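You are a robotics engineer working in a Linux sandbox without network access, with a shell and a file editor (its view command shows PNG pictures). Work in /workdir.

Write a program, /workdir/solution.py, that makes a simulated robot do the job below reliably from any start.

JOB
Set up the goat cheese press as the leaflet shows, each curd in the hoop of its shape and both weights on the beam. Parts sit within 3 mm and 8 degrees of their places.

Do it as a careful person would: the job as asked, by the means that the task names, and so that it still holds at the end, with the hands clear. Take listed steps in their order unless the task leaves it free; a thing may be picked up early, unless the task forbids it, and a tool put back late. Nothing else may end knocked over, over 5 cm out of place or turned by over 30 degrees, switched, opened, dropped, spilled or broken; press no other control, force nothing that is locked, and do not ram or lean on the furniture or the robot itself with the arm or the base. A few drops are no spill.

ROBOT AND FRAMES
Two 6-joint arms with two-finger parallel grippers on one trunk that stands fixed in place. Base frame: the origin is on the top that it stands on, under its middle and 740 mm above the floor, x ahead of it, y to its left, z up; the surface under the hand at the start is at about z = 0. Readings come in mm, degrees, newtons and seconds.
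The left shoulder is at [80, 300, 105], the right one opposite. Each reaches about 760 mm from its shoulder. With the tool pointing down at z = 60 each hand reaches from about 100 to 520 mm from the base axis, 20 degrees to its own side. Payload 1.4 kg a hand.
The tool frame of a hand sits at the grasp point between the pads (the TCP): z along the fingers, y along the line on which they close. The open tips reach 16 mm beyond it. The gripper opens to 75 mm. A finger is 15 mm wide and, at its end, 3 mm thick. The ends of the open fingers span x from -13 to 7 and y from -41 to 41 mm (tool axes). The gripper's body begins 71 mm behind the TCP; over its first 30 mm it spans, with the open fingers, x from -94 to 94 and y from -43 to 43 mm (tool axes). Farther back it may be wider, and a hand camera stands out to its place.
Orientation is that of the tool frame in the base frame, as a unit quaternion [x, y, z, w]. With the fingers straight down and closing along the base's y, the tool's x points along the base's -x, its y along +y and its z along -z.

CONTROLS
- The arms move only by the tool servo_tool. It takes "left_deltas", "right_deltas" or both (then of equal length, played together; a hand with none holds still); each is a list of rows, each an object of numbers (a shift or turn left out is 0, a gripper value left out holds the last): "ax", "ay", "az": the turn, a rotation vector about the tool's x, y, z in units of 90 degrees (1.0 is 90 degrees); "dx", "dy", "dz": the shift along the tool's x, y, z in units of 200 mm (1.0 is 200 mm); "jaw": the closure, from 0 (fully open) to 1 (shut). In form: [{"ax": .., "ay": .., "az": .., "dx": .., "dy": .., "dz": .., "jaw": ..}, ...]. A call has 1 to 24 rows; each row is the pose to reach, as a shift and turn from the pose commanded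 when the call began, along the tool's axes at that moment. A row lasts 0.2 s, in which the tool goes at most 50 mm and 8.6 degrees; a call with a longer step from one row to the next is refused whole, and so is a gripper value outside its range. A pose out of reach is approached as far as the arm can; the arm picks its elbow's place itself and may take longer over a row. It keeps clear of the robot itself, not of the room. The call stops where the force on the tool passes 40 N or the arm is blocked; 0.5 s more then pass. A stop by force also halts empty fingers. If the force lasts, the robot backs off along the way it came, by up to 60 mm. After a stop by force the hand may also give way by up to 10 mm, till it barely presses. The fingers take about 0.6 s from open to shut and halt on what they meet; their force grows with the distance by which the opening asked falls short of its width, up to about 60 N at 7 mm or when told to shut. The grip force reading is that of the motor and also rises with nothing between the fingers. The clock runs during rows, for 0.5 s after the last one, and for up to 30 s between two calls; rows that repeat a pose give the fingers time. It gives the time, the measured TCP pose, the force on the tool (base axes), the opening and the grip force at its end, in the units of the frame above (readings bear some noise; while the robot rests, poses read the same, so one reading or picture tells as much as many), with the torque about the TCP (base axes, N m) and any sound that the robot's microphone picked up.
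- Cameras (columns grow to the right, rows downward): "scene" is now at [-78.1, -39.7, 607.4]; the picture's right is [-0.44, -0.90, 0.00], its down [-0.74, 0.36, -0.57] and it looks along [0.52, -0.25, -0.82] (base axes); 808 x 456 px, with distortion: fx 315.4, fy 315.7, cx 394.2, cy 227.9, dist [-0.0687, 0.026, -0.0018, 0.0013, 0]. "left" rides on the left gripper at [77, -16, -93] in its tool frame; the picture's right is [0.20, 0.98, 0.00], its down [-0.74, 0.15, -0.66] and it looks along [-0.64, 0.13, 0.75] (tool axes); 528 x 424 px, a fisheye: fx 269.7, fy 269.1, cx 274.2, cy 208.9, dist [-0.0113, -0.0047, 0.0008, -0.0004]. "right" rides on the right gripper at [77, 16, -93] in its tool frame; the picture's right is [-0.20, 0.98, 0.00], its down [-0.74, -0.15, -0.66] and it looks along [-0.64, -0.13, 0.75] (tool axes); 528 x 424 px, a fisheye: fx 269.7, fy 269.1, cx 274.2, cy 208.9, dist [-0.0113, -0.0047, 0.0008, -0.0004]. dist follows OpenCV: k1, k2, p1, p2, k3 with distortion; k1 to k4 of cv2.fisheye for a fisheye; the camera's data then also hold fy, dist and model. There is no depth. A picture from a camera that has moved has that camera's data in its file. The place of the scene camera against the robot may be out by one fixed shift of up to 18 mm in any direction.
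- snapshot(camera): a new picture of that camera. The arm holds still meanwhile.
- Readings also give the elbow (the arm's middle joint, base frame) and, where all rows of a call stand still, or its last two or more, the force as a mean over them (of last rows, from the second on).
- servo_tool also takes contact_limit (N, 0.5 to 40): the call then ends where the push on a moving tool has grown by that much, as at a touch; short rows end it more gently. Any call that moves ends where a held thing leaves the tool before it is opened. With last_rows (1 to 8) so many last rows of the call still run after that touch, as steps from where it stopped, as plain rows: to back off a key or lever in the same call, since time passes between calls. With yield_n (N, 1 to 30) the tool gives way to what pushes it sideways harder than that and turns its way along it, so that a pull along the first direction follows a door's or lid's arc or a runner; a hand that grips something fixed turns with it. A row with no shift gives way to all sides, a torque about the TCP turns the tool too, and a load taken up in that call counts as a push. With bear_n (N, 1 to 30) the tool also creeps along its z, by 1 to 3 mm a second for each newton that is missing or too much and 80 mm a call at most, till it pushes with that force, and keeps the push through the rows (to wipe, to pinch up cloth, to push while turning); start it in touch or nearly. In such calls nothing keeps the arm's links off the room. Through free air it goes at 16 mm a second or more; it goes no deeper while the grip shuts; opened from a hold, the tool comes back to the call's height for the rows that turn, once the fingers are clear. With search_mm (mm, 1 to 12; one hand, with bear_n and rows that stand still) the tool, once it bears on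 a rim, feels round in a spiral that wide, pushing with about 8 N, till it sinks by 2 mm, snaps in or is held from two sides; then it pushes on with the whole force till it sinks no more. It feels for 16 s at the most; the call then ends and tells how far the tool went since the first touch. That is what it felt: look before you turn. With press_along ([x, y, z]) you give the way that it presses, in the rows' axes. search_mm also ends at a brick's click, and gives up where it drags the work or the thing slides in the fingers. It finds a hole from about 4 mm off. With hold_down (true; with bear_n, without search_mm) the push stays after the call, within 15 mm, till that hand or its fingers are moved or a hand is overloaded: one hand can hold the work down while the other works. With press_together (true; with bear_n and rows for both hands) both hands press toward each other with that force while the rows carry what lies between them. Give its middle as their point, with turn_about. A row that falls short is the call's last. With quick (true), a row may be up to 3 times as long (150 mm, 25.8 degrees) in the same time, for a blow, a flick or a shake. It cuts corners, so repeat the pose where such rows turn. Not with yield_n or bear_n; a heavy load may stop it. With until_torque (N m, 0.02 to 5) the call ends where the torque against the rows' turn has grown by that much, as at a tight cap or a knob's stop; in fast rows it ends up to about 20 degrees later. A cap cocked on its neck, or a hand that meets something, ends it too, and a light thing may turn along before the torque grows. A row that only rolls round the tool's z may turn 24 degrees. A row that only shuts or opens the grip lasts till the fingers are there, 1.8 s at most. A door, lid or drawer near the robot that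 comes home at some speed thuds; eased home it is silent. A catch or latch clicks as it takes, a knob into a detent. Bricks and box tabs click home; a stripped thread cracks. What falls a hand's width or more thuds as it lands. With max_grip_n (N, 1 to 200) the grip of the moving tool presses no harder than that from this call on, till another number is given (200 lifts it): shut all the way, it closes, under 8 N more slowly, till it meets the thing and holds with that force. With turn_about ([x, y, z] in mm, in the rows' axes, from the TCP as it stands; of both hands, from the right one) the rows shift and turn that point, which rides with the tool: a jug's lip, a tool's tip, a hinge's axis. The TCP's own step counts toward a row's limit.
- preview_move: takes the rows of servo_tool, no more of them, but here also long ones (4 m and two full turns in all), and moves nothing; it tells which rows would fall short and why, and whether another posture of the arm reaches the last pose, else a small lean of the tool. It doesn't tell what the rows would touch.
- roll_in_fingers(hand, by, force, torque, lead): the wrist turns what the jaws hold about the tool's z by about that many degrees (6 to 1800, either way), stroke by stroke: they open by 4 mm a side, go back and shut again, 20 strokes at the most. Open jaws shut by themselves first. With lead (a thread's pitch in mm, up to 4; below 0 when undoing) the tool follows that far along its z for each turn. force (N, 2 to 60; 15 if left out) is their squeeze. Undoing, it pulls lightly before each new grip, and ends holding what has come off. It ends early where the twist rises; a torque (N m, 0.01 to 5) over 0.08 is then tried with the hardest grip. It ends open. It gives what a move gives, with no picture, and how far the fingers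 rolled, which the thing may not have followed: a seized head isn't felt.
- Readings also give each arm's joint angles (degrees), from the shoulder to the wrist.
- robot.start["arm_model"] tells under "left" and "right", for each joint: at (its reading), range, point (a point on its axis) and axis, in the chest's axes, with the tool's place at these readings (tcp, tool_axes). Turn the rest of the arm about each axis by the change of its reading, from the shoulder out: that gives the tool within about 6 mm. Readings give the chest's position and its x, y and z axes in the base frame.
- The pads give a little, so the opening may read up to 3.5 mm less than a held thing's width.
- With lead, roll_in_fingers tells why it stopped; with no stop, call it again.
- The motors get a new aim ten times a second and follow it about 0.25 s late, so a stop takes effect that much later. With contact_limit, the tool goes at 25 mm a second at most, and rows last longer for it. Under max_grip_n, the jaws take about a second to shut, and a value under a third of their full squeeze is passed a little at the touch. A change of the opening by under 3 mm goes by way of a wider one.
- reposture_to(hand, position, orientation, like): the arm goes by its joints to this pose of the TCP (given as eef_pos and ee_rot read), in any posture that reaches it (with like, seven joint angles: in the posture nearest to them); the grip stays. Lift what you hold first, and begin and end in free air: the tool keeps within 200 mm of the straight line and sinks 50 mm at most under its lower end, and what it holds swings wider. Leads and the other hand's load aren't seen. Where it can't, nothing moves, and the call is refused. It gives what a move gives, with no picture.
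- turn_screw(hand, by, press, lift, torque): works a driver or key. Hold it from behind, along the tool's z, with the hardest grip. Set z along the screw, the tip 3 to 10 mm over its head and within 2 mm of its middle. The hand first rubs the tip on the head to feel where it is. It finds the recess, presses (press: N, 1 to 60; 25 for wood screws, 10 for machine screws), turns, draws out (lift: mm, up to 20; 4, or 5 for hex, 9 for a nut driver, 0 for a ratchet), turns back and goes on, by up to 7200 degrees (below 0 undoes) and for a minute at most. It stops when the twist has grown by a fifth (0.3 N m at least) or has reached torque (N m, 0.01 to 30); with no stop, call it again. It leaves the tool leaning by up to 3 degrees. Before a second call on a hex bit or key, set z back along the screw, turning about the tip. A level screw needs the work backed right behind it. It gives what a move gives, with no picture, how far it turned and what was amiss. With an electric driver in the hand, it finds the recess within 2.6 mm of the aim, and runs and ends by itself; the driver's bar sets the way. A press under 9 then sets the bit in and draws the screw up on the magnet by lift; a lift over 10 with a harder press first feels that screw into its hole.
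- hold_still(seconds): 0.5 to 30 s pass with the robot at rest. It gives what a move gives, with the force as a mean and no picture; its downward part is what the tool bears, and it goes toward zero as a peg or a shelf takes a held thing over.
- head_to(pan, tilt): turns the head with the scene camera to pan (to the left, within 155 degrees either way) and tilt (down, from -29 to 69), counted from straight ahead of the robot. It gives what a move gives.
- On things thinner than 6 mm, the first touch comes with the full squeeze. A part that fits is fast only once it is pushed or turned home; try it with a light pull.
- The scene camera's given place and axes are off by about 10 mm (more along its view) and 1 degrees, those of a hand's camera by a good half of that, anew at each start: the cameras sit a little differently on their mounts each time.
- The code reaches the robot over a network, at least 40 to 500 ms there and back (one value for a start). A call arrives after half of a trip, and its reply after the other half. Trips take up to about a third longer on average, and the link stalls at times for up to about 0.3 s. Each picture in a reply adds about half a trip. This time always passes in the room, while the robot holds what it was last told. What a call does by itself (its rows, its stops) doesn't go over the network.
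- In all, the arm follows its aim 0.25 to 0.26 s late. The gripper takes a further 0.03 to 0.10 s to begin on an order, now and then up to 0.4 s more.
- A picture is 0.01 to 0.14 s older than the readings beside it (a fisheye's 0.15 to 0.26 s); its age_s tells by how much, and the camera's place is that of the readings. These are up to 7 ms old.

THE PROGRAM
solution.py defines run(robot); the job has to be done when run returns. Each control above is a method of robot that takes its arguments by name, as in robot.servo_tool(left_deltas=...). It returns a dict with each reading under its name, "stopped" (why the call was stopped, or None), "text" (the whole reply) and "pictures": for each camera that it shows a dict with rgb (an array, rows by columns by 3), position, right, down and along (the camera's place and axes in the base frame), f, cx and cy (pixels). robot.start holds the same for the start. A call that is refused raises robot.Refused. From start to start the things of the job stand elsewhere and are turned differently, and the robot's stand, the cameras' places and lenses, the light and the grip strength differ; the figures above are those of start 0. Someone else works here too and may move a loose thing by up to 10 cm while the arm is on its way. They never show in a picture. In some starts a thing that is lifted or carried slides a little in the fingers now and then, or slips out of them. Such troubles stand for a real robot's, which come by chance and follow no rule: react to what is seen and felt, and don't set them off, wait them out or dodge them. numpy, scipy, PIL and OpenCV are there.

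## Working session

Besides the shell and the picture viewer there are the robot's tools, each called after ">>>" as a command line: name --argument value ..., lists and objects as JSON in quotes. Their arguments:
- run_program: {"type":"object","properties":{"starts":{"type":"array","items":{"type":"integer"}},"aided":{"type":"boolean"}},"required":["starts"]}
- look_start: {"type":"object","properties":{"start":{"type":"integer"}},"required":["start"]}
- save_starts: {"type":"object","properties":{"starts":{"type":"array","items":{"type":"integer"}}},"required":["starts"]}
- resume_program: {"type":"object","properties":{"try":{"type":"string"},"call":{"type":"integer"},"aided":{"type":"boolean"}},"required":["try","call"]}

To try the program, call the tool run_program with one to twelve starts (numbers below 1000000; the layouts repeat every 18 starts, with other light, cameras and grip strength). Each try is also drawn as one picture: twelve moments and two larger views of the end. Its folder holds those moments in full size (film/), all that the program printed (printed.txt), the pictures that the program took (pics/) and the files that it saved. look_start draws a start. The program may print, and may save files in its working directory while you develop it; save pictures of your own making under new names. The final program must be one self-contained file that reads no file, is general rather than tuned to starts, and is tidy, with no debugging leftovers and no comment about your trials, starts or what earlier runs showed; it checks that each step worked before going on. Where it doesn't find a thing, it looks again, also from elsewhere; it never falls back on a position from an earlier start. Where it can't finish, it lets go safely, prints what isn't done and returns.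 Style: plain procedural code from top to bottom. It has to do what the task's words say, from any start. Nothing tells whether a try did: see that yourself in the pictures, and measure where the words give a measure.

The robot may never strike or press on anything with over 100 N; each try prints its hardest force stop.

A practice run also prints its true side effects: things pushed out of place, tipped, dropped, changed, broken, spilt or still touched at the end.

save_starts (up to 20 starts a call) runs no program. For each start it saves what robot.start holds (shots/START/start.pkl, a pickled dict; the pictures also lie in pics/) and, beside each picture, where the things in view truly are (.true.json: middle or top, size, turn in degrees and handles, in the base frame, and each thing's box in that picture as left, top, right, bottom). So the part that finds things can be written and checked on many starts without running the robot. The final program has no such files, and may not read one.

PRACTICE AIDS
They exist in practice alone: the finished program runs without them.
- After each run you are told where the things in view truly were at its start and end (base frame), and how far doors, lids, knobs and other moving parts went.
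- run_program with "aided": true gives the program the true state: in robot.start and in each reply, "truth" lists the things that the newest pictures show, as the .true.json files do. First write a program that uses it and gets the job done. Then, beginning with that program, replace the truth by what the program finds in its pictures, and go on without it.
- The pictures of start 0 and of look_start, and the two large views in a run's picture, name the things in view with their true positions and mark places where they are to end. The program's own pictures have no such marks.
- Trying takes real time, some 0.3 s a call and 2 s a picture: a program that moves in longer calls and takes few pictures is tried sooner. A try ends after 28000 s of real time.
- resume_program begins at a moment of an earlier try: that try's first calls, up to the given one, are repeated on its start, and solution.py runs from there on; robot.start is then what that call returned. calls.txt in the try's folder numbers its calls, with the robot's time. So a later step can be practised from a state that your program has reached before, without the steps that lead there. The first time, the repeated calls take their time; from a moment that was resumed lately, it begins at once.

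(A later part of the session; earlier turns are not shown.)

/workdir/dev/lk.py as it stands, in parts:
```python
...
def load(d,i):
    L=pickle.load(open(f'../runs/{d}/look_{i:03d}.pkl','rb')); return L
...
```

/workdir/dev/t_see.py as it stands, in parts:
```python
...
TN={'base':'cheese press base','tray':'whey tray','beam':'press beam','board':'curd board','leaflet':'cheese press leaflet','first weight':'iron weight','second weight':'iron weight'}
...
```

```bash
cd /workdir; sed -n 1,260p dev/p2_see.py
```

```text
from p1_geom import *


# ---------------------------------------------------------------- pictures and edges

def view_of(picture):
    """A picture made ready for matching."""
    view = {key: picture[key] for key in ('f', 'fy', 'cx', 'cy', 'dist')}
    view['image'] = cv2.GaussianBlur(picture['rgb'].astype(np.float32), (0, 0), 0.6)
    view['soft'] = cv2.GaussianBlur(np.log(view['image'] + 8), (0, 0), 1.2)
    axes = np.array([picture['right'], picture['down'], picture['along']]).T
    view['given'] = pose(turn(turn_of(axes)), picture['position'])
    return view


def project(view, X):
    """The fisheye's pixels of points in the camera's frame."""
    d, r = view['dist'], np.hypot(X[..., 0], X[..., 1]) + 1e-9
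    t = np.arctan2(r, X[..., 2])
    scale = t * np.polyval([d[3], d[2], d[1], d[0], 1], t * t) / r
    return np.stack([view['f'] * X[..., 0] * scale + view['cx'], view['fy'] * X[..., 1] * scale + view['cy']], -1)


def in_picture(view, X):
    uv, size = project(view, X), np.array(view['image'].shape[1::-1])
    return (unit(X)[..., 2] > 0.52) & ((uv > 3) & (uv < size - 4)).all(-1)


def sample(image, uv):
    return cv2.remap(image, uv.astype(np.float32), None, cv2.INTER_LINEAR, borderMode=cv2.BORDER_REPLICATE)


def camera_pose(W):
    return tool_pose(W) @ W['mount']


def shade(upward):
    """How bright a face is, by how far it looks up."""
    return 0.62 + np.where(upward > 0, 0.38, 0.3) * upward


def through(planes, points, ways):
    """Where lines enter and leave a convex solid, and by which face they leave it."""
    slope = ways @ planes[:, :3].T
    at = -(points @ planes[:, :3].T + planes[:, 3]) / np.where(np.abs(slope) < 1e-9, 1e-9, slope)
    exits = np.where(slope > -1e-9, at, 1e6)
    return np.where(slope > -1e-9, -1e6, at).max(1), exits.min(1), exits.argmin(1)


def bodies(W, but=None):
    """Everything that can hide a thing, as (model, pose)."""
    found = [(MODELS[name], part_pose(W, name)) for name in W['poses'] if name not in W['missing'] and name != but]
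    return found + [(gripper_model(W['opening']), tool_pose(W))]


def cast(things, points, eye, own=None):
    """Tells which points are hidden from the eye, and the colour of what lies behind each.

    Rims other than those of the points' own model count as a little thicker and higher."""
    ways, lengths = unit(eye - points), np.linalg.norm(eye - points, axis=1)
    nearest, colours = np.full(len(points), -1e4), np.ones((len(points), 3))
    for model, T in things:
        middle = T[:3, 3] + T[:3, 2] * model['height'] / 2
        near = np.flatnonzero(np.linalg.norm(np.cross(middle - points, ways), axis=1)
                              < np.hypot(model['radius'], model['height'] / 2))
        local, way = carry(inverse(T), points[near]), ways[near] @ T[:3, :3]
        for solid in model['solids'] if len(near) else []:
            grown = np.array([0, 0, 0, 1.6 * (solid['hole'] is not None and model is not own)])
            enter, leave, face = through(solid['planes'] - grown, local, way)
            upward = solid['planes'][face, 2]
            if solid['hole'] is not None:
                hole_enter, hole_leave, _ = through(solid['hole'] + grown, local, way)
                inside = (hole_leave >= leave) & (hole_enter < leave)
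                leave, upward = np.where(inside, hole_enter, leave), np.where(inside, -0.5, upward)
            hit = (np.minimum(leave, lengths[near]) > enter) & (leave > nearest[near])
            nearest[near[hit]] = leave[hit]
            colours[near[hit]] = np.outer(shade(upward[hit]), solid['colour'])
    return nearest > 0.3, colours


def model_edges(model, eye):
    """Edge points that face the eye: places, tangents and the colours on both sides (nan: background).

    A black part that is seen from the side shows nothing but its outline."""
    points, tangents, below, above, colour = np.split(model['rings'], 5, axis=1)
    facing = [(unit(eye - points) * normals).sum(1, keepdims=True) for normals in (below, above)]
    sides = [np.where(f > 0, shade(normals[:, 2:]) * colour, np.nan) for f, normals in zip(facing, (below, above))]
    dull = (np.minimum(*facing)[:, 0] > 0) & (unit(eye - points)[:, 2] < 0.3) & (model['shade'] == 'black')
    rows = [np.hstack([points, tangents] + sides)[(np.maximum(*facing)[:, 0] > 0.06) & ~dull]]
    for places, normals, heights, colour in model['walls']:
        f = ((eye[:2] - places) * normals).sum(1)
        g = np.roll(f, -1)
        for i in np.flatnonzero((f > 0) != (g > 0)):
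            at = places[i] + (places[(i + 1) % len(f)] - places[i]) * f[i] / (f[i] - g[i])
            rest = np.r_[0, 0, 1 if f[i] > 0 else -1, [np.nan] * 3, shade(0) * np.array(colour)]
            rows.append([np.r_[at, z, rest] for z in heights])
    return np.split(np.vstack(rows), 4, axis=1)


def at_ends(points, tangents):
    """Which edge points lie on the ends of a long part."""
    return (np.abs(tangents[:, 1]) > 0.95) & (np.abs(points[:, 0]) > 100)


def visible_edges(W, view, name, seen_as):
    """The edges of a part that show when it has the pose seen_as in the camera, and their share of all.

    Blue parts are told by their tint alone, which shadows leave as it is. The plain board has no share
    in a picture that shows neither of its ends."""
    camera, model = camera_pose(W), MODELS[name]
    model = model.get('sunk', model) if name in W['seated'] else model
    points, tangents, first, second = model_edges(model, inverse(seen_as)[:3, 3])
    T, eye = camera @ seen_as, camera[:3, 3]
    own = cast([(model, T)], carry(T, points), eye, model)[0]
    keep = ~own & in_picture(view, carry(seen_as, points))
    hidden, behind = cast(bodies(W, name) + [(model, T)], carry(T, points[keep]), eye, model)
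    first, second = (np.where(np.isnan(side[keep]), behind, side[keep]) for side in (first, second))
    contrast, by_tint = (second - first) / (first + second) * 2, model['shade'] == 'blue'
    contrast -= contrast.mean(1, keepdims=True) * by_tint
    good = ~hidden & (np.linalg.norm(contrast, axis=1) > 0.2)
    points, tangents, share = points[keep][good], tangents[keep][good], (~hidden).sum() / max((~own).sum(), 1)
    share *= name != 'board' or at_ends(points, tangents).sum() >= 8
    return dict(points=points, tangents=tangents, contrast=contrast[good], lenience=0.5, by_tint=by_tint, share=share)


def edge_slopes(view, edges, seen_as):
    """Pixels and normals of edge points, and how they move along these with a nudge of their part."""
    X = carry(seen_as, edges['points'])
    uv = project(view, X)
    moves = (project(view, X[:, None] + 0.01 * seen_as[:3, :3].T) - uv[:, None]) / 0.01
    along = unit(np.einsum('nij,ni->nj', moves, edges['tangents']))
    normals = along[:, ::-1] * [1, -1]
    slopes = np.einsum('nij,nj->ni', moves, normals)
    return uv, normals, np.hstack([slopes, np.cross(edges['points'], slopes)])


def response(rise, edges):
    """How well changes of colour answer to those expected. Shadow and gloss may reverse the brightness."""
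    expected = unit(edges['contrast'])
    reversal = np.maximum(-rise.mean(-1) * expected.sum(-1), 0)
    return (rise * expected).sum(-1) + (1 + edges['lenience']) * reversal


def measure_edges(view, edges, uv, normals, reach):
    """How far along its normal each edge lies in the picture, and how strong it is there.

    Blur lets the bright side of an edge grow, which is taken off."""
    s = np.arange(-reach - 0.75, reach + 0.76, 0.25)
    lines, side = uv[:, None] + normals[:, None] * s[:, None], normals[:, None, ::-1] * [1, -1]
    profile = sum(sample(view['image'], lines + side * k) for k in (-1, 0, 1)) / 3
    usual = (profile[:, 6:] + profile[:, :-6]) / 2 if edges['by_tint'] else profile.mean(1, keepdims=True)
    rise = (profile[:, 6:] - profile[:, :-6]) / (usual + 8)
    answer, s = response(rise.swapaxes(0, 1), edges).T, s[4:-4]
    before, here, after = answer[:, :-2], answer[:, 1:-1], answer[:, 2:]
    peaks = np.where((here >= after) & (here > before), here, 0)
    best = np.arange(len(uv)), (peaks * np.exp(-(s / reach) ** 2)).argmax(1)
    a, b, c = before[best], here[best], after[best]
    between = np.clip((a - c) / np.minimum(a - 2 * b + c, -1e-9), -1, 1) / 8
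    growth = (2.6 if edges['by_tint'] else 0.27) * rise[:, 1:-1][best].mean(1)
    return s[best[1]] + between + growth, np.maximum(peaks[best], 0)


def coarse_step(view, edges, seen_as, prior):
    """Searches a grid over the directions in which the pose is too uncertain for edges to be followed."""
    few = {key: edges[key][::len(edges['points']) // 90 + 1] for key in ('points', 'tangents', 'contrast')}
    few['lenience'] = 0
    uv, normals, slopes = edge_slopes(view, few, seen_as)
    root = np.linalg.cholesky(prior)
    pixels, directions = np.linalg.eigh(root.T @ slopes.T @ slopes @ root / len(uv))
    pixels = np.sqrt(np.maximum(pixels, 0))
    if pixels.max() < 0.6:
        return np.zeros(6)
    spacing = 1.2
    while np.prod(2 * (3 * pixels // spacing) + 1) > 12000:
        spacing *= 1.1
    ticks = [np.arange(-(3 * p // spacing), 3 * p // spacing + 1) * spacing / max(p, 1e-6) for p in pixels]
    grid = np.stack(np.meshgrid(*ticks), -1).reshape(-1, 6)
    grid = grid[(grid ** 2).sum(1) < 12]
    steps = grid @ (root @ directions).T
    uv = project(view, carry(seen_as @ nudge(steps), few['points']))
    wide = normals * max(1.3, 0.7 * spacing)
    rise = response(sample(view['soft'], uv + wide) - sample(view['soft'], uv - wide), few)
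    return steps[(np.clip(rise, -0.1, 0.3).mean(1) - 0.002 * (grid ** 2).sum(1)).argmax()]


def follow_edges(view, edges, seen_as, prior, step, reaches):
    """Nudges a pose till its edges lie on those of the picture.

    Gives the nudge, the information in the edges and the share of them that fit. The sides of a long
    part fit wherever it lies along them, so its ends have to fit as well."""
    for reach in reaches:
        uv, normals, slopes = edge_slopes(view, edges, seen_as @ nudge(step))
        offsets, strength = measure_edges(view, edges, uv, normals, reach)
        change = np.zeros(6)
        for _ in range(4):
            misfit = offsets - slopes @ change
            weights = np.clip(strength / 0.2, 0, 1) / (1 + (misfit * 3 / reach) ** 2) / 0.7 ** 2
            information = slopes.T @ (slopes * weights[:, None])
            change = np.linalg.solve(np.eye(6) + prior @ information, prior @ slopes.T @ (weights * offsets) - step)
        step = step_of(nudge(step) @ nudge(change))
    expected = np.minimum(np.linalg.norm(edges['contrast'], axis=1), 1)
    fits = (np.abs(misfit) < 1.1) & (strength > 0.03 + 0.08 * expected)
    ends = at_ends(edges['points'], edges['tangents'])
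    support = np.average(fits, weights=expected)
    if ends.sum() >= 8:
        support = min(support, np.average(fits[ends], weights=expected[ends]) + 0.35)
    return step, information, support


# ---------------------------------------------------------------- the filter

CAL, PLAY = slice(0, CAL_SIZE), slice(CAL_SIZE, CAL_SIZE + 6)
SLOTS = {name: slice(PLAY.stop + 6 * i, PLAY.stop + 6 * i + 6) for i, name in enumerate(NAMES)}
STATE_SIZE = PLAY.stop + 6 * len(NAMES)
PLAY_SPREAD = spread(0.7, 0.2)
FREE, LEANING = spread([60, 60, 0.2], [0.1, 0.1, 30]), spread([60, 60, 4], [7, 7, 30])
GOOD_FIT, SURE_FIT = 0.68, 0.76


def adjoint(T):
    """Carries a nudge of the frame T into the frame in which T is given."""
    R = T[:3, :3]
    return np.block([[R, np.cross(T[:3, 3], R.T).T], [0 * R, R]])


def loosened(W, slot, deviations):
    """A copy of the state in which one pose has this uncertainty and no tie to the rest."""
    cov = W['cov'].copy()
    cov[slot, :] = cov[:, slot] = 0
    cov[slot, slot] = np.diag(deviations ** 2)
    return {**W, 'cov': cov}


def is_known(W, name):
    return name in W['poses'] and name not in W['missing']


def with_part(W, name, T, deviations):
    return {**loosened(W, SLOTS[name], deviations), 'poses': {**W['poses'], name: T}, 'missing': W['missing'] - {name}}


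def shaken(W, slot, deviations):
    """A copy of the state in which one pose may have changed by this much."""
    cov = W['cov'].copy()
    cov[slot, slot] += np.diag(deviations ** 2)
    return {**W, 'cov': cov}


def slid(W, shift, angle):
    """A copy of the state in which the held part may have slid and turned between the pads."""
    cov, slot = W['cov'].copy(), SLOTS[W['held']]
    about = adjoint(inverse(W['poses'][W['held']]) @ pose(np.eye(3), PINCH))
    fall = np.r_[tool_pose(W)[2, :3] * [shift, 0, shift], 0, 0, 0]
    rest = np.diag(spread([shift / 3, shift / 8, shift / 3], [angle / 2, angle, angle / 3]) ** 2)
    cov[slot, slot] += about @ (np.outer(fall, fall) + rest) @ about.T
    return {**W, 'cov': cov}


def advanced(W, change):
    return {**W, 'cal': W['cal'] + change[CAL], 'play': W['play'] + change[PLAY],
```

View /workdir/runs/028_start162/film.png

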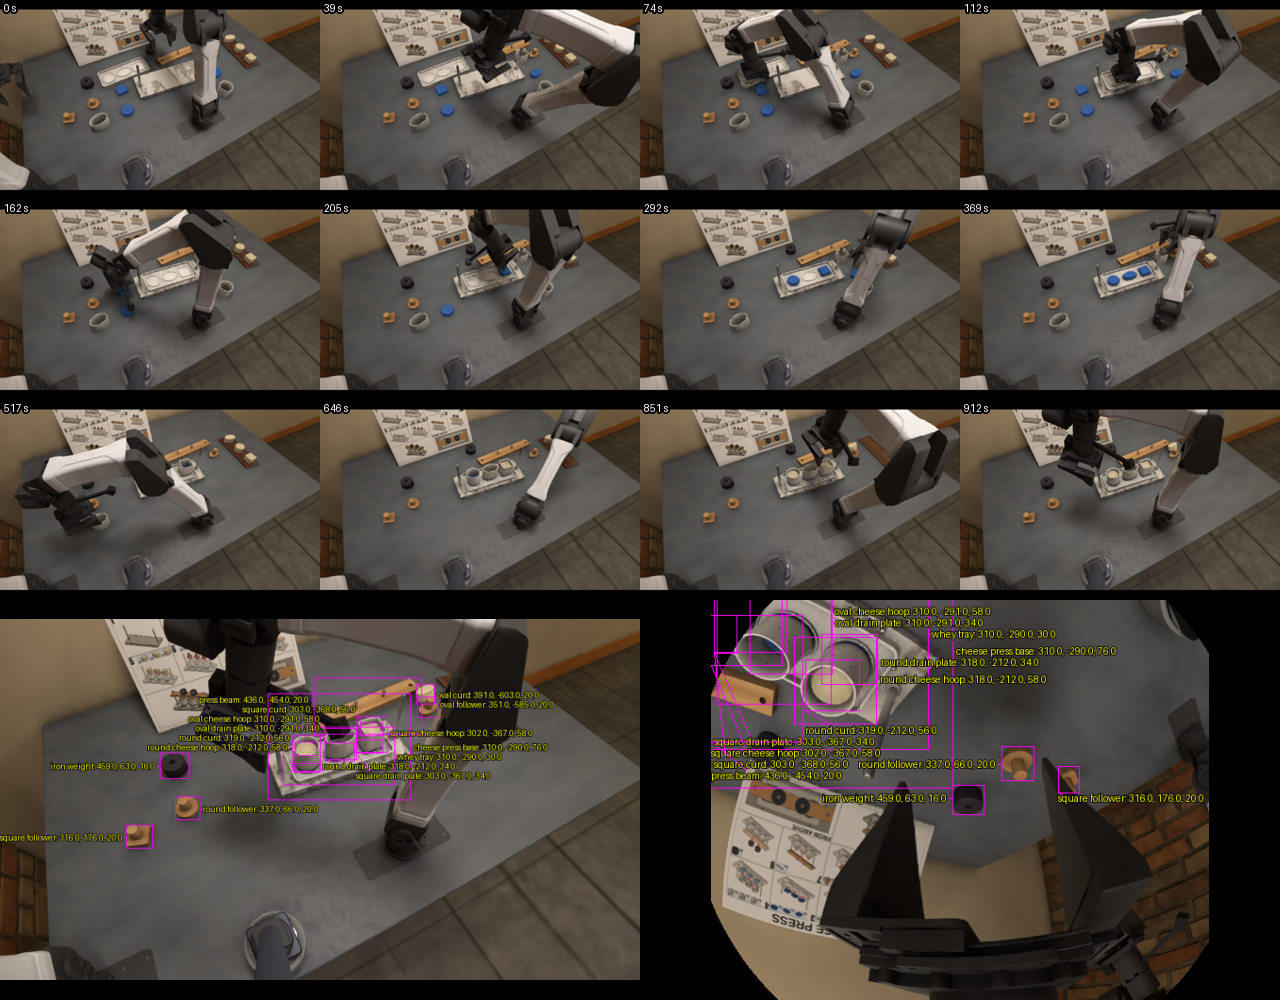

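```bash
cd /workdir; sed -n 260,510p dev/p2_see.py; cat dev/lk.py | head -30
```

```text
    return {**W, 'cal': W['cal'] + change[CAL], 'play': W['play'] + change[PLAY],
            'poses': {name: T @ nudge(change[SLOTS[name]]) for name, T in W['poses'].items()}}


def pose_in_camera(W, name):
    return inverse(camera_pose(W)) @ part_pose(W, name)


def view_slopes(W, name):
    """How the pose of a part in the camera is nudged by each figure of the state."""
    camera = np.zeros((6, STATE_SIZE))
    if name != W['held']:
        camera[:, CAL] = calibration_slopes(W, W['reading'], W['mount'])
        camera[:, PLAY] = adjoint(inverse(W['mount']))
    slopes = -adjoint(inverse(pose_in_camera(W, name))) @ camera
    slopes[:, SLOTS[name]] = np.eye(6)
    return slopes


def sight_noise(seen_as, edges):
    """The error of a pose that blur and the model's own faults leave, however many edges show."""
    middle = edges['points'].mean(0)
    sight = middle - inverse(seen_as)[:3, 3]
    blur = 0.1 + np.linalg.norm(sight) / 1200
    reach = np.maximum(edges['points'].std(0)[:2] * 1.4, 10)
    noise = np.diag(np.r_[[blur] * 3, blur / reach[::-1], blur / reach.max()] ** 2)
    noise[:3, :3] += np.outer(sight, sight) * (0.6 * blur / reach.max()) ** 2
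    about = adjoint(pose(np.eye(3), middle))
    return about @ noise @ about.T


def match_part(W, view, name, window=None):
    """Fits one part to a picture. Gives the new state and how well it fits, or None if too little shows.

    A window (along x, along y, round z) keeps the search near the part's place in the picture."""
    seen_as = pose_in_camera(W, name)
    edges = visible_edges(W, view, name, seen_as)
    if len(edges['points']) < 14:
        return None
    slopes, noise = view_slopes(W, name), sight_noise(seen_as, edges)
    prior = near = slopes @ W['cov'] @ slopes.T + noise
    if window is not None:
        sight = edges['points'].mean(0) - inverse(seen_as)[:3, 3]
        across = np.eye(6)[[0, 1, 5]]
        across[:2, 2] = -sight[:2] / sight[2]
        near = np.linalg.inv(np.linalg.inv(prior) + across.T @ np.diag(np.power(window, -2.0)) @ across)
    step, _, support = follow_edges(view, edges, seen_as, near, coarse_step(view, edges, seen_as, near), (3, 2.5))
    if support < SURE_FIT and window is None:
        other, _, other_support = follow_edges(view, edges, seen_as, near, np.zeros(6), (3, 2.5))
        step = other if other_support > support else step
    edges = visible_edges(W, view, name, seen_as @ nudge(step))
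    if len(edges['points']) < 14:
        return None
    step, information, support = follow_edges(view, edges, seen_as, prior, step, (2.5, 2, 2))
    pull, ties = np.linalg.solve(prior, step), W['cov'] @ slopes.T
    goal, new = seen_as @ nudge(step - noise @ pull), advanced(W, ties @ pull)
    for _ in range(2 if np.abs(step[:3]).max() > 2 else 0):
        new = advanced(new, ties @ np.linalg.solve(prior, step_of(inverse(pose_in_camera(new, name)) @ goal)))
    cov = W['cov'] - ties @ np.linalg.solve(np.eye(6) + information @ prior, information) @ ties.T
    new['cov'] = (cov + cov.T) / 2
    return dict(state=new, support=support, surprise=step @ pull, share=edges['share'], count=len(edges['points']),
                seen_as=seen_as @ nudge(step))


def convincing(match):
    return match is not None and match['support'] > GOOD_FIT and match['surprise'] < 22


def fit_mount(W, view):
    """Finds how the camera sits on the hand from the outline of the open fingers."""
    rows = []
    for side in (1, -1):
        for i, (a, b, count) in enumerate(FINGER_EDGES):
            points = (np.linspace(a, b, count) + [0, W['opening'] / 2, 0]) * [1, side, 1]
            way = unit(np.subtract(b, a)) * [1, side, 1] if count > 1 else np.array([0, -side, 0])
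            rows.append(np.c_[points, np.tile(way * side * (1 if i < 2 else -1), (count, 1))])
    points, tangents = np.split(np.vstack(rows), 2, axis=1)
    edges = dict(points=points, tangents=tangents, contrast=np.ones_like(points), lenience=-1, by_tint=False)
    seen_as, across = inverse(W['given mount']), adjoint(W['given mount'])
    prior = across @ np.diag(spread(5, 0.6) ** 2) @ across.T
    step = coarse_step(view, edges, seen_as, prior)
    step, _, support = follow_edges(view, edges, seen_as, prior, step, (6, 4, 3, 2, 2))
    return inverse(seen_as @ nudge(step)), support


# ---------------------------------------------------------------- finding parts

AREA, CELL = np.array([[-20.0, -880.0], [800.0, 300.0]]), 2.5
CELLS = np.stack(np.meshgrid(*[np.arange(a, b, CELL) for a, b in AREA.T]), -1)


def ground_height(W, places, but=()):
    """The height of the highest known thing over each place of the table."""
    heights = np.zeros(len(places))
    for name in set(W['poses']) - W['missing'] - {W['held'], *but}:
        T = W['poses'][name]
        local = carry(inverse(T), np.c_[places, 0 * heights])
        for solid in MODELS[name]['solids']:
            if name != 'tray' or solid['hole'] is None:
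                enter, leave, _ = through(solid['planes'], local, np.tile(T[2, :3], (len(places), 1)))
                heights = np.where(leave > enter, np.maximum(heights, leave), heights)
    return heights


def floor_under(W, name, places):
    """The height of the ground for a part at each place, without the part itself and what it carries."""
    riders = {'base': W['seated'], 'board': [shape + ' curd' for shape in SHAPES]}
    return ground_height(W, places, [name, *riders.get(name, [])])


def table_colour(W, view):
    places = CELLS[::10, ::10].reshape(-1, 2)
    points = np.c_[places, 0 * places[:, 0]][(np.abs(places - [320, -280]) < [240, 440]).all(1)]
    camera = camera_pose(W)
    points = points[in_picture(view, carry(inverse(camera), points))]
    points = points[~cast(bodies(W), points, camera[:3, 3])[0]]
    if len(points) < 20:
        return None
    return np.median(sample(view['image'], project(view, carry(inverse(camera), points))[None])[0], axis=0)


def likeness_map(W, view, colour, height):
    """How much each cell of a level plane at this height looks like a top face of this colour."""
    X = carry(inverse(camera_pose(W)), np.dstack([CELLS, np.full(CELLS.shape[:2], height)]))
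    off = np.log((sample(view['image'], project(view, X)) + 2) / (view['table'] * colour + 2))
    bright = off.mean(2)
    tint = ((off - bright[..., None]) ** 2).sum(2)
    return (np.exp(-tint / 0.05 - (bright / 0.42) ** 2) * in_picture(view, X)).astype(np.float32)


def template(model, yaw):
    """A kernel that answers to the part's top face: positive on it, negative round it."""
    shape, offset, _ = model['top_face']
    half = int((np.hypot(*shape[:2]) + 10) / CELL)

    def filled(grown):
        points = outline(shape, offset + grown, (32,) if shape[2] is None else (9, 9, 4))[0]
        if shape[2] == 0:
            points = np.array([(1, 1), (-1, 1), (-1, -1), (1, -1)]) * (np.array(shape[:2]) + grown)
        fine = (points @ turn(UP * yaw)[:2, :2].T / CELL + half + 0.5) * 3 - 0.5
        image = cv2.fillConvexPoly(np.zeros((6 * half + 3,) * 2, np.float32), np.int32(fine * 16), 1, shift=4)
        return cv2.resize(image, (2 * half + 1,) * 2, interpolation=cv2.INTER_AREA)
    if model['shade'] == 'rim':
        on, off = filled(1.5) - filled(-1.5), filled(7) - filled(3) + filled(-3) - filled(-7)
    else:
        on, off = filled(0) - filled(-14), filled(8) - filled(1)
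    return on / on.sum() - off / off.sum()


def leaflet_candidates(W, view):
    """Poses, best first, at which the leaflet may face the robot: there its margin outshines what lies round it."""
    points, tangents, _, face, _ = np.split(MODELS['leaflet']['rings'][1::3], 5, axis=1)
    sides = points + np.cross(tangents, face) * np.array([-5, 6])[:, None, None]
    places, to_camera = CELLS[::3, ::3].reshape(-1, 2), inverse(camera_pose(W))
    places = places[(places[:, 0] > 400) & (np.abs(places[:, 1]) < 400)]
    brightness, best = view['soft'].mean(2), []
    for yaw in np.arange(-130, -49, 2.5) * DEG:
        X = carry(to_camera @ pose(turn(UP * yaw), np.c_[places, 0 * places[:, 0]]), sides.reshape(-1, 3))
        inside, outside = np.split(sample(brightness, project(view, X)), 2, axis=1)
        scores = (np.clip(inside - outside, -0.1, 0.3) * in_picture(view, X[:, len(points):])).mean(1)
        best.append((scores.max(), upright(*places[scores.argmax()], 0, yaw)))
    return [T for _, T in sorted(best, key=lambda entry: -entry[0])[:3]]


def candidates(W, view, name, floor):
    """Poses, best first, at which a part may stand on a floor of this height."""
    if name == 'leaflet':
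        return leaflet_candidates(W, view)
    model = MODELS[name]
    likeness = likeness_map(W, view, model['colour'], floor + model['top_face'][2])
    period = min(model['symmetry'], np.pi)
    yaws = np.linspace(0, period, max(1, int(period * model['radius'] / 9)), endpoint=False) - period
    best, best_yaw = np.zeros_like(likeness), np.zeros_like(likeness)
    for yaw in yaws:
        score = cv2.filter2D(likeness, -1, template(model, yaw), borderType=cv2.BORDER_CONSTANT)
        best_yaw[score > best] = yaw
        best = np.maximum(best, score)
    peaks = (best > 0.13) & (best == cv2.dilate(best, np.ones((13, 13))))
    places, scores, yaws = CELLS[peaks], best[peaks], best_yaw[peaks]
    free = np.abs(floor_under(W, name, places) - floor) < 3
    camera = camera_pose(W)
    tops = np.c_[places, np.full(len(places), floor + model['top_face'][2])]
    free &= ~cast(bodies(W), tops, camera[:3, 3])[0] | (model['radius'] > 100)
    poses = [upright(*places[i], floor, yaws[i]) for i in np.argsort(-scores) if free[i]][:3]
    others = {'tray': [upright(0, 0, 0, np.pi)], 'board': [upright(-35, 0, 0), upright(35, 0, 0)]}
    return poses + [T @ other for T in poses for other in others.get(name, [])]


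def standing_where_seen(W, name, seen_as, floor):
    """The upright pose on a floor that lies on the same line of sight as seen_as."""
    camera, half = camera_pose(W), MODELS[name]['top_face'][2]
    T = camera @ seen_as
    sight = T[:3, 3] + T[:3, 2] * half - camera[:3, 3]
    return upright(*(camera[:3, 3] + sight * (floor + half - camera[2, 3]) / sight[2])[:2], floor, yaw_of(T))


def floors_for(W, name):
    """The heights on which a part may stand: those of its store and all round its last place."""
    if name.endswith('curd') and not is_known(W, 'board'):
        return []
    store = [BOARD_TOP, 0] if name.endswith('curd') else [0]
    if name not in W['poses'] or name in ('base', 'board'):
        return store
    places = CELLS[::3, ::3].reshape(-1, 2)
    places = places[np.linalg.norm(places - W['poses'][name][:2, 3], axis=1) < 110]
    heights, counts = np.unique(floor_under(W, name, places).round(), return_counts=True)
    return sorted({*store, *heights[counts > 12]})


def find_parts(W, view, names):
    """Looks all over the picture for parts whose places aren't known. The best matches are taken first."""
    view['table'] = table_colour(W, view)
    found = []
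    for name in names if view['table'] is not None else []:
        radius = MODELS[name]['radius']
        window = (max(3, radius / 12), 3, np.clip(300 / radius, 1.5, 8) * DEG)
        least_support, least_share = (0.9, 0.4) if name == 'leaflet' else (SURE_FIT, 0.55)
        for floor in floors_for(W, name):
            for T in candidates(W, view, name, floor):
                for doubt in (FREE, LEANING) if name in W['dropped'] else (FREE,):
                    match = match_part(with_part(W, name, T, doubt), view, name, window)
                    if convincing(match) and match['support'] > least_support and match['share'] > least_share:
                        merit = match['support'] - 0.04 * (doubt is LEANING)
                        found.append((merit, name, match['seen_as'], floor, doubt))
    for _, name, seen_as, floor, doubt in sorted(found, key=lambda entry: -entry[0]):
        T = standing_where_seen(W, name, seen_as, floor) if doubt is FREE else camera_pose(W) @ seen_as
        if not is_known(W, name) and floor_under(W, name, T[None, :2, 3])[0] < floor + 3:
            match = match_part(with_part(W, name, T, doubt), view, name, (1, 1, DEG))
            W = match['state'] if convincing(match) else W
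    return W


def follow_parts(W, view):
    """Updates the state from all known parts in a picture. Gives it with each part's match.

    Under the beam too little shows of the tray to go by."""
    covered = ['tray'] if 'beam' in W['seated'] | {W['held']} else []
    counts = {name: len(visible_edges(W, view, name, pose_in_camera(W, name))['points'])
              for name in W['poses'] if is_known(W, name) and name not in covered}
    waiting, matches = sorted((name for name in counts if counts[name] > 20), key=counts.get, reverse=True), {}
    for _ in range(2):
        before = len(waiting)
        for name in list(waiting):
            matches[name] = match_part(W, view, name)
            if convincing(matches[name]):
                W = matches[name]['state']
                waiting.remove(name)
        if len(waiting) == before:
            break
    return W, matches
"""python3 lk.py rundir 15,16 [pre|post] [scale] : overlay sheets"""
import os; os.environ['OMP_NUM_THREADS']='1'
import sys,pickle
from t_see import *
def load(d,i):
    L=pickle.load(open(f'../runs/{d}/look_{i:03d}.pkl','rb')); return L
if __name__=='__main__':
    d=sys.argv[1]; ims=[]
    which=sys.argv[3] if len(sys.argv)>3 else 'post'
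    sc=float(sys.argv[4]) if len(sys.argv)>4 else 1.5
    for i in map(int,sys.argv[2].split(',')):
        L=load(d,i); W=L[which if which!='raw' else 'post']; view=view_of(L['pic'])
        W['reading']=view['given']@inverse(W['given mount'])
        ims.append(overlay(W,view,L['pic'],sc,names=[n for n in W['poses'] if is_known(W,n)] if which!='raw' else ['leaflet']))
    sheet(ims,2 if len(ims)>1 else 1,'a')
```

```bash
cd /workdir/dev
mkdir -p ../old3/src024; cp p?_*.py ../old3/src024/; cat > slips.py <<'EOF'
import sys,glob,pickle,re,numpy as np
from t_see import TN
for d in sorted(sum([glob.glob(f'../runs/{b}_start*') for b in sys.argv[1:]],[])):
    try: lines=open(d+'/dbg.txt').read().split('\n')
    except OSError: continue
    name=None;pend=False;out=[]
    for l in lines:
        m=re.match(r'put_in_place ([a-z ]+) \(call',l)
        if m: name=m[1]
        if l.startswith('lose  '): pend=name; k=0
        m=re.match(r' L(\d+) ',l)
        if m and pend:
            k+=1
            L=pickle.load(open(f'{d}/look_{int(m[1]):03d}.pkl','rb')); P=L['pre']['poses'][pend][:2,3]
            t=[t for t in L['truth'] or [] if t['name']==TN[pend] and (np.linalg.norm(P-t['centre'][:2])<200 or 'weight' not in pend)]
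            if t: t=t[0]; out.append(f"{pend} L{m[1]} at {t['centre']} tilt {t['tilt']} foot {t['foot_top_z'][0]}"); pend=False
    for o in out: print(d[8:],o)
EOF
python3 slips.py 011 012 013 017 018 021 022 023 024 028; python3 lk.py 028_start162 85,89,94,95 raw 1.1
```

```text
012_start3 second weight L131 at [435.0, 65.0, 16.0] tilt 180 foot 0.0
017_start44 second weight L151 at [505.0, 66.0, 16.0] tilt 0 foot 0.0
017_start49 round follower L100 at [304.0, -76.0, 20.0] tilt 0 foot 0.0
018_start53 first weight L129 at [399.0, -40.0, 16.0] tilt 0 foot 0.0
018_start55 round follower L93 at [262.0, 80.0, 20.0] tilt 0 foot 0.0
021_start88 round curd L94 at [350.0, -654.0, 15.0] tilt 0 foot 0.0
021_start91 tray L10 at [445.0, -101.0, 8.0] tilt 0 foot 0.0
022_start106 first weight L130 at [501.0, -342.0, 16.0] tilt 0 foot 0.0
022_start110 second weight L134 at [468.0, -26.0, 16.0] tilt 0 foot 0.0
022_start111 square plate L55 at [184.0, -74.0, 8.0] tilt 0 foot 0.0
022_start111 oval hoop L109 at [196.0, -16.0, 25.0] tilt 0 foot 0.0
022_start111 beam L191 at [196.0, -399.0, 20.0] tilt 0 foot 0.0
022_start111 first weight L209 at [560.0, -465.0, 16.0] tilt 0 foot 0.0
023_start113 second weight L132 at [402.0, 47.0, 16.0] tilt 0 foot 0.0
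023_start115 tray L9 at [456.0, -166.0, 8.0] tilt 0 foot 0.0
023_start115 oval curd L89 at [494.0, -712.0, 23.0] tilt 0 foot 8.0
023_start119 beam L116 at [449.0, -434.0, 20.0] tilt 0 foot 0.0
024_start126 oval curd L90 at [426.0, -671.0, 20.0] tilt 11 foot -2.0
024_start126 first weight L133 at [407.0, -19.0, 16.0] tilt 0 foot 0.0
028_start161 square curd L67 at [224.0, -566.0, 15.0] tilt 0 foot 0.0
028_start162 oval curd L85 at [391.0, -603.0, 20.0] tilt 25 foot -3.0
028_start166 oval plate L35 at [257.0, -507.0, 8.0] tilt 0 foot 0.0
028_start166 first weight L127 at [401.0, -85.0, 16.0] tilt 0 foot 0.0
028_start169 square curd L71 at [357.0, -690.0, 20.0] tilt 13 foot -1.0
028_start170 tray L10 at [368.0, -295.0, 23.0] tilt 18 foot 0.0
```

View /workdir/v/a.png

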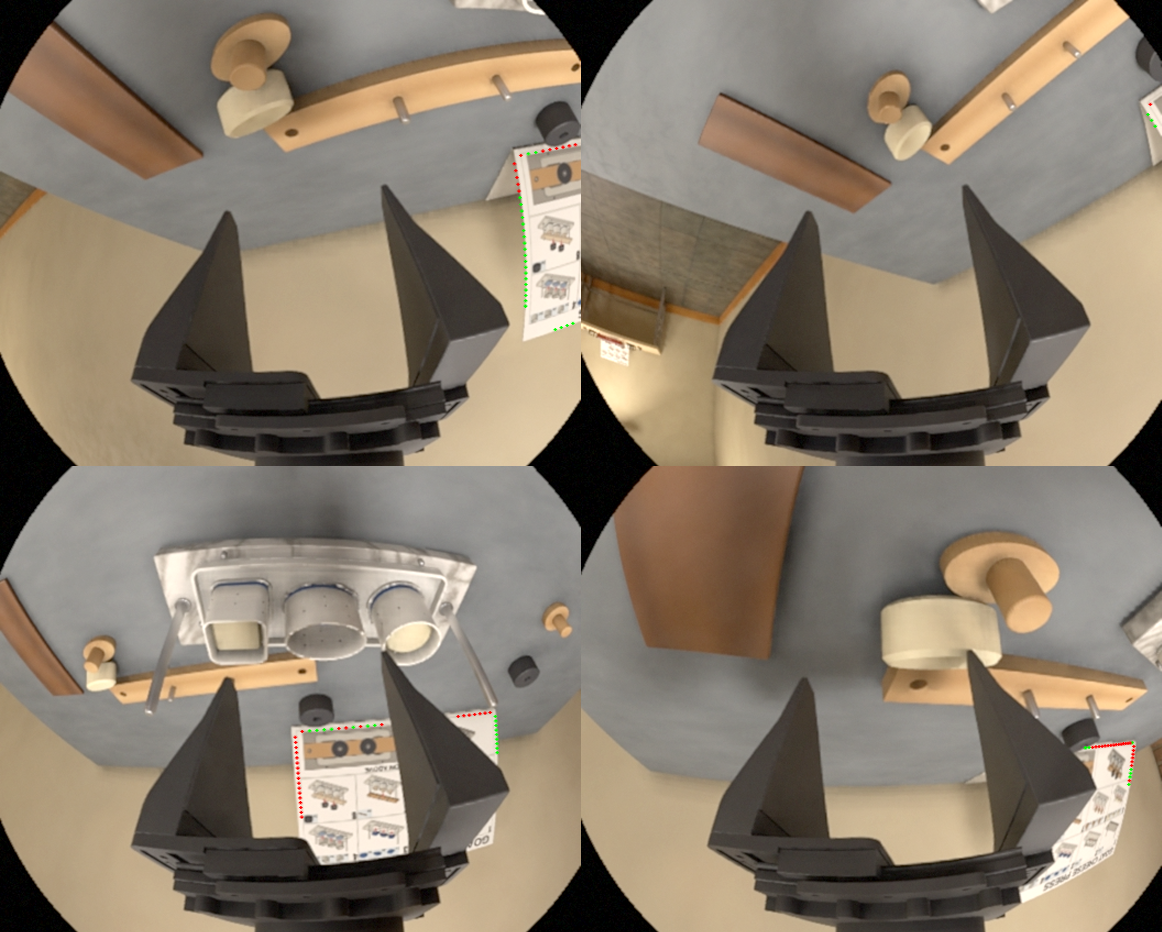

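```bash
cd /workdir/dev; cat ed.py; sed -n 1,40p t_see.py | cut -c1-220; python3 - <<'EOF'
import pickle
L=pickle.load(open('../runs/028_start162/look_085.pkl','rb'))
print([t for t in L['truth'] if t['name']=='oval curd'])
EOF
```

```text
def sub(f,a,b,n=1):
    s=open(f).read(); assert s.count(a)>=1,(f,a); assert n==0 or s.count(a)==n,(f,a,s.count(a)); open(f,'w').write(s.replace(a,b))
def between(f,a,b,new):
    s=open(f).read(); i=s.index(a); j=s.index(b,i+1) if b else len(s); open(f,'w').write(s[:i]+new+s[j:])
import sys,json,pickle,time,glob
from p2_see import *
from show import sheet
TN={'base':'cheese press base','tray':'whey tray','beam':'press beam','board':'curd board','leaflet':'cheese press leaflet','first weight':'iron weight','second weight':'iron weight'}
for s_ in SHAPES: TN.update({s_+' plate':s_+' drain plate',s_+' hoop':s_+' cheese hoop',s_+' curd':s_+' curd',s_+' follower':s_+' follower'})
def read_pose(r): return pose(Rotation.from_quat(r['right_ee_rot']).as_matrix(),r['right_eef_pos'])
def overlay(W,view,pic,scale=1.5,names=None):
    im=pic['rgb']/np.percentile(pic['rgb'],99.7); im=(np.clip(im,0,1)**.7*255).astype('uint8'); im=cv2.resize(im,None,fx=scale,fy=scale,interpolation=cv2.INTER_CUBIC)
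    for n in names or W['poses']:
        sa=pose_in_camera(W,n); e=visible_edges(W,view,n,sa)
        if len(e['points'])==0: continue
        uv,nr,_=edge_slopes(view,e,sa); o,st=measure_edges(view,e,uv,nr,2); ex=np.minimum(np.linalg.norm(e['contrast'],axis=1),1)
        for u,ok in zip(uv,(abs(o)<1.1)&(st>.03+.08*ex)): cv2.circle(im,tuple(np.round(((u+.5)*scale-.5)*16).astype(int)),16,(0,255,0) if ok else (255,0,0),-1,cv2.LINE_AA,4)
    return im
def err(W,n,truth):
    ts=[t for t in truth if t['name']==TN[n]]
    if not ts: return None
    T=part_pose(W,n); c=T[:3,3]+T[:3,2]*MODELS[n]['height']/2; t=min(ts,key=lambda t:np.hypot(*(c[:2]-t['centre'][:2]))); sy=MODELS[n]['symmetry']
    return np.r_[c-t['centre'],wrap(yaw_of(T)-t['yaw']*DEG,sy)/DEG if sy else 0]
def fresh(s):
    W=dict(arm=read_arm(s),cal=CAL_MEAN.copy(),load=0.,play=np.zeros(6),reading=read_pose(s),opening=s['right_opening'],poses={},held=None,missing=set(),dropped=set(),failed=[],seated=set())
    W['given mount']=W['mount']=inverse(W['reading'])@view_of(s['pictures']['right'])['given']
    d=np.zeros(STATE_SIZE); d[CAL]=CAL_SPREAD; d[PLAY]=PLAY_SPREAD; W['cov']=np.diag(d**2); return W

def short(n): return ''.join(w[0] for w in n.split()) if ' ' in n else n[:3]
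if __name__=='__main__':
  for i in eval(sys.argv[1]):
    s=pickle.load(open(f'../shots/{i}/start.pkl','rb')); L=pickle.load(open(f'../runs/00{4 if i==0 else 5}_start{i}/log.pkl','rb'))
    truth=list({(t['name'],tuple(t['centre'])):t for e in L for t in e['truth']}.values())
    W=fresh(s); W['mount'],sup=fit_mount(W,view_of(s['pictures']['right'])); ims=[]
    for e in eval('L'+sys.argv[2]):
        if e['label'] in('jaw','grip'): continue
        t0=time.time(); pic=e['pics']['right']; view=view_of(pic)
        W=loosened({**W,'reading':view['given']@inverse(W['given mount']),'opening':e['read']['right_opening'],'play':np.zeros(6)},PLAY,PLAY_SPREAD)
        W,ms=follow_parts(W,view); out=' '.join(f"{short(n)}{'' if convincing(m) else '!'}{m['support']*100:.0f}/{m['surprise']:.0f}" for n,m in ms.items() if m); t1=time.time()
        for _ in range(2):
            old=set(W['poses']); W=find_parts(W,view,[n for n in NAMES if not is_known(W,n)])
            if set(W['poses'])==old: break
            out+=' +'+','.join(short(n) for n in W['poses'] if n not in old)
        print(out,f'[{t1-t0:.1f} {time.time()-t1:.1f}s]',np.linalg.norm(W['play'][:3]).round(1),(np.linalg.norm(W['play'][3:])/DEG).round(2)); ims.append(overlay(W,view,pic)[:470])
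[{'name': 'oval curd', 'centre': [391.0, -603.0, 20.0], 'size': [61.0, 37.0, 30.0], 'yaw': -74.0, 'tilt': 25, 'foot_top_z': [-3.0, 43.0]}]
```

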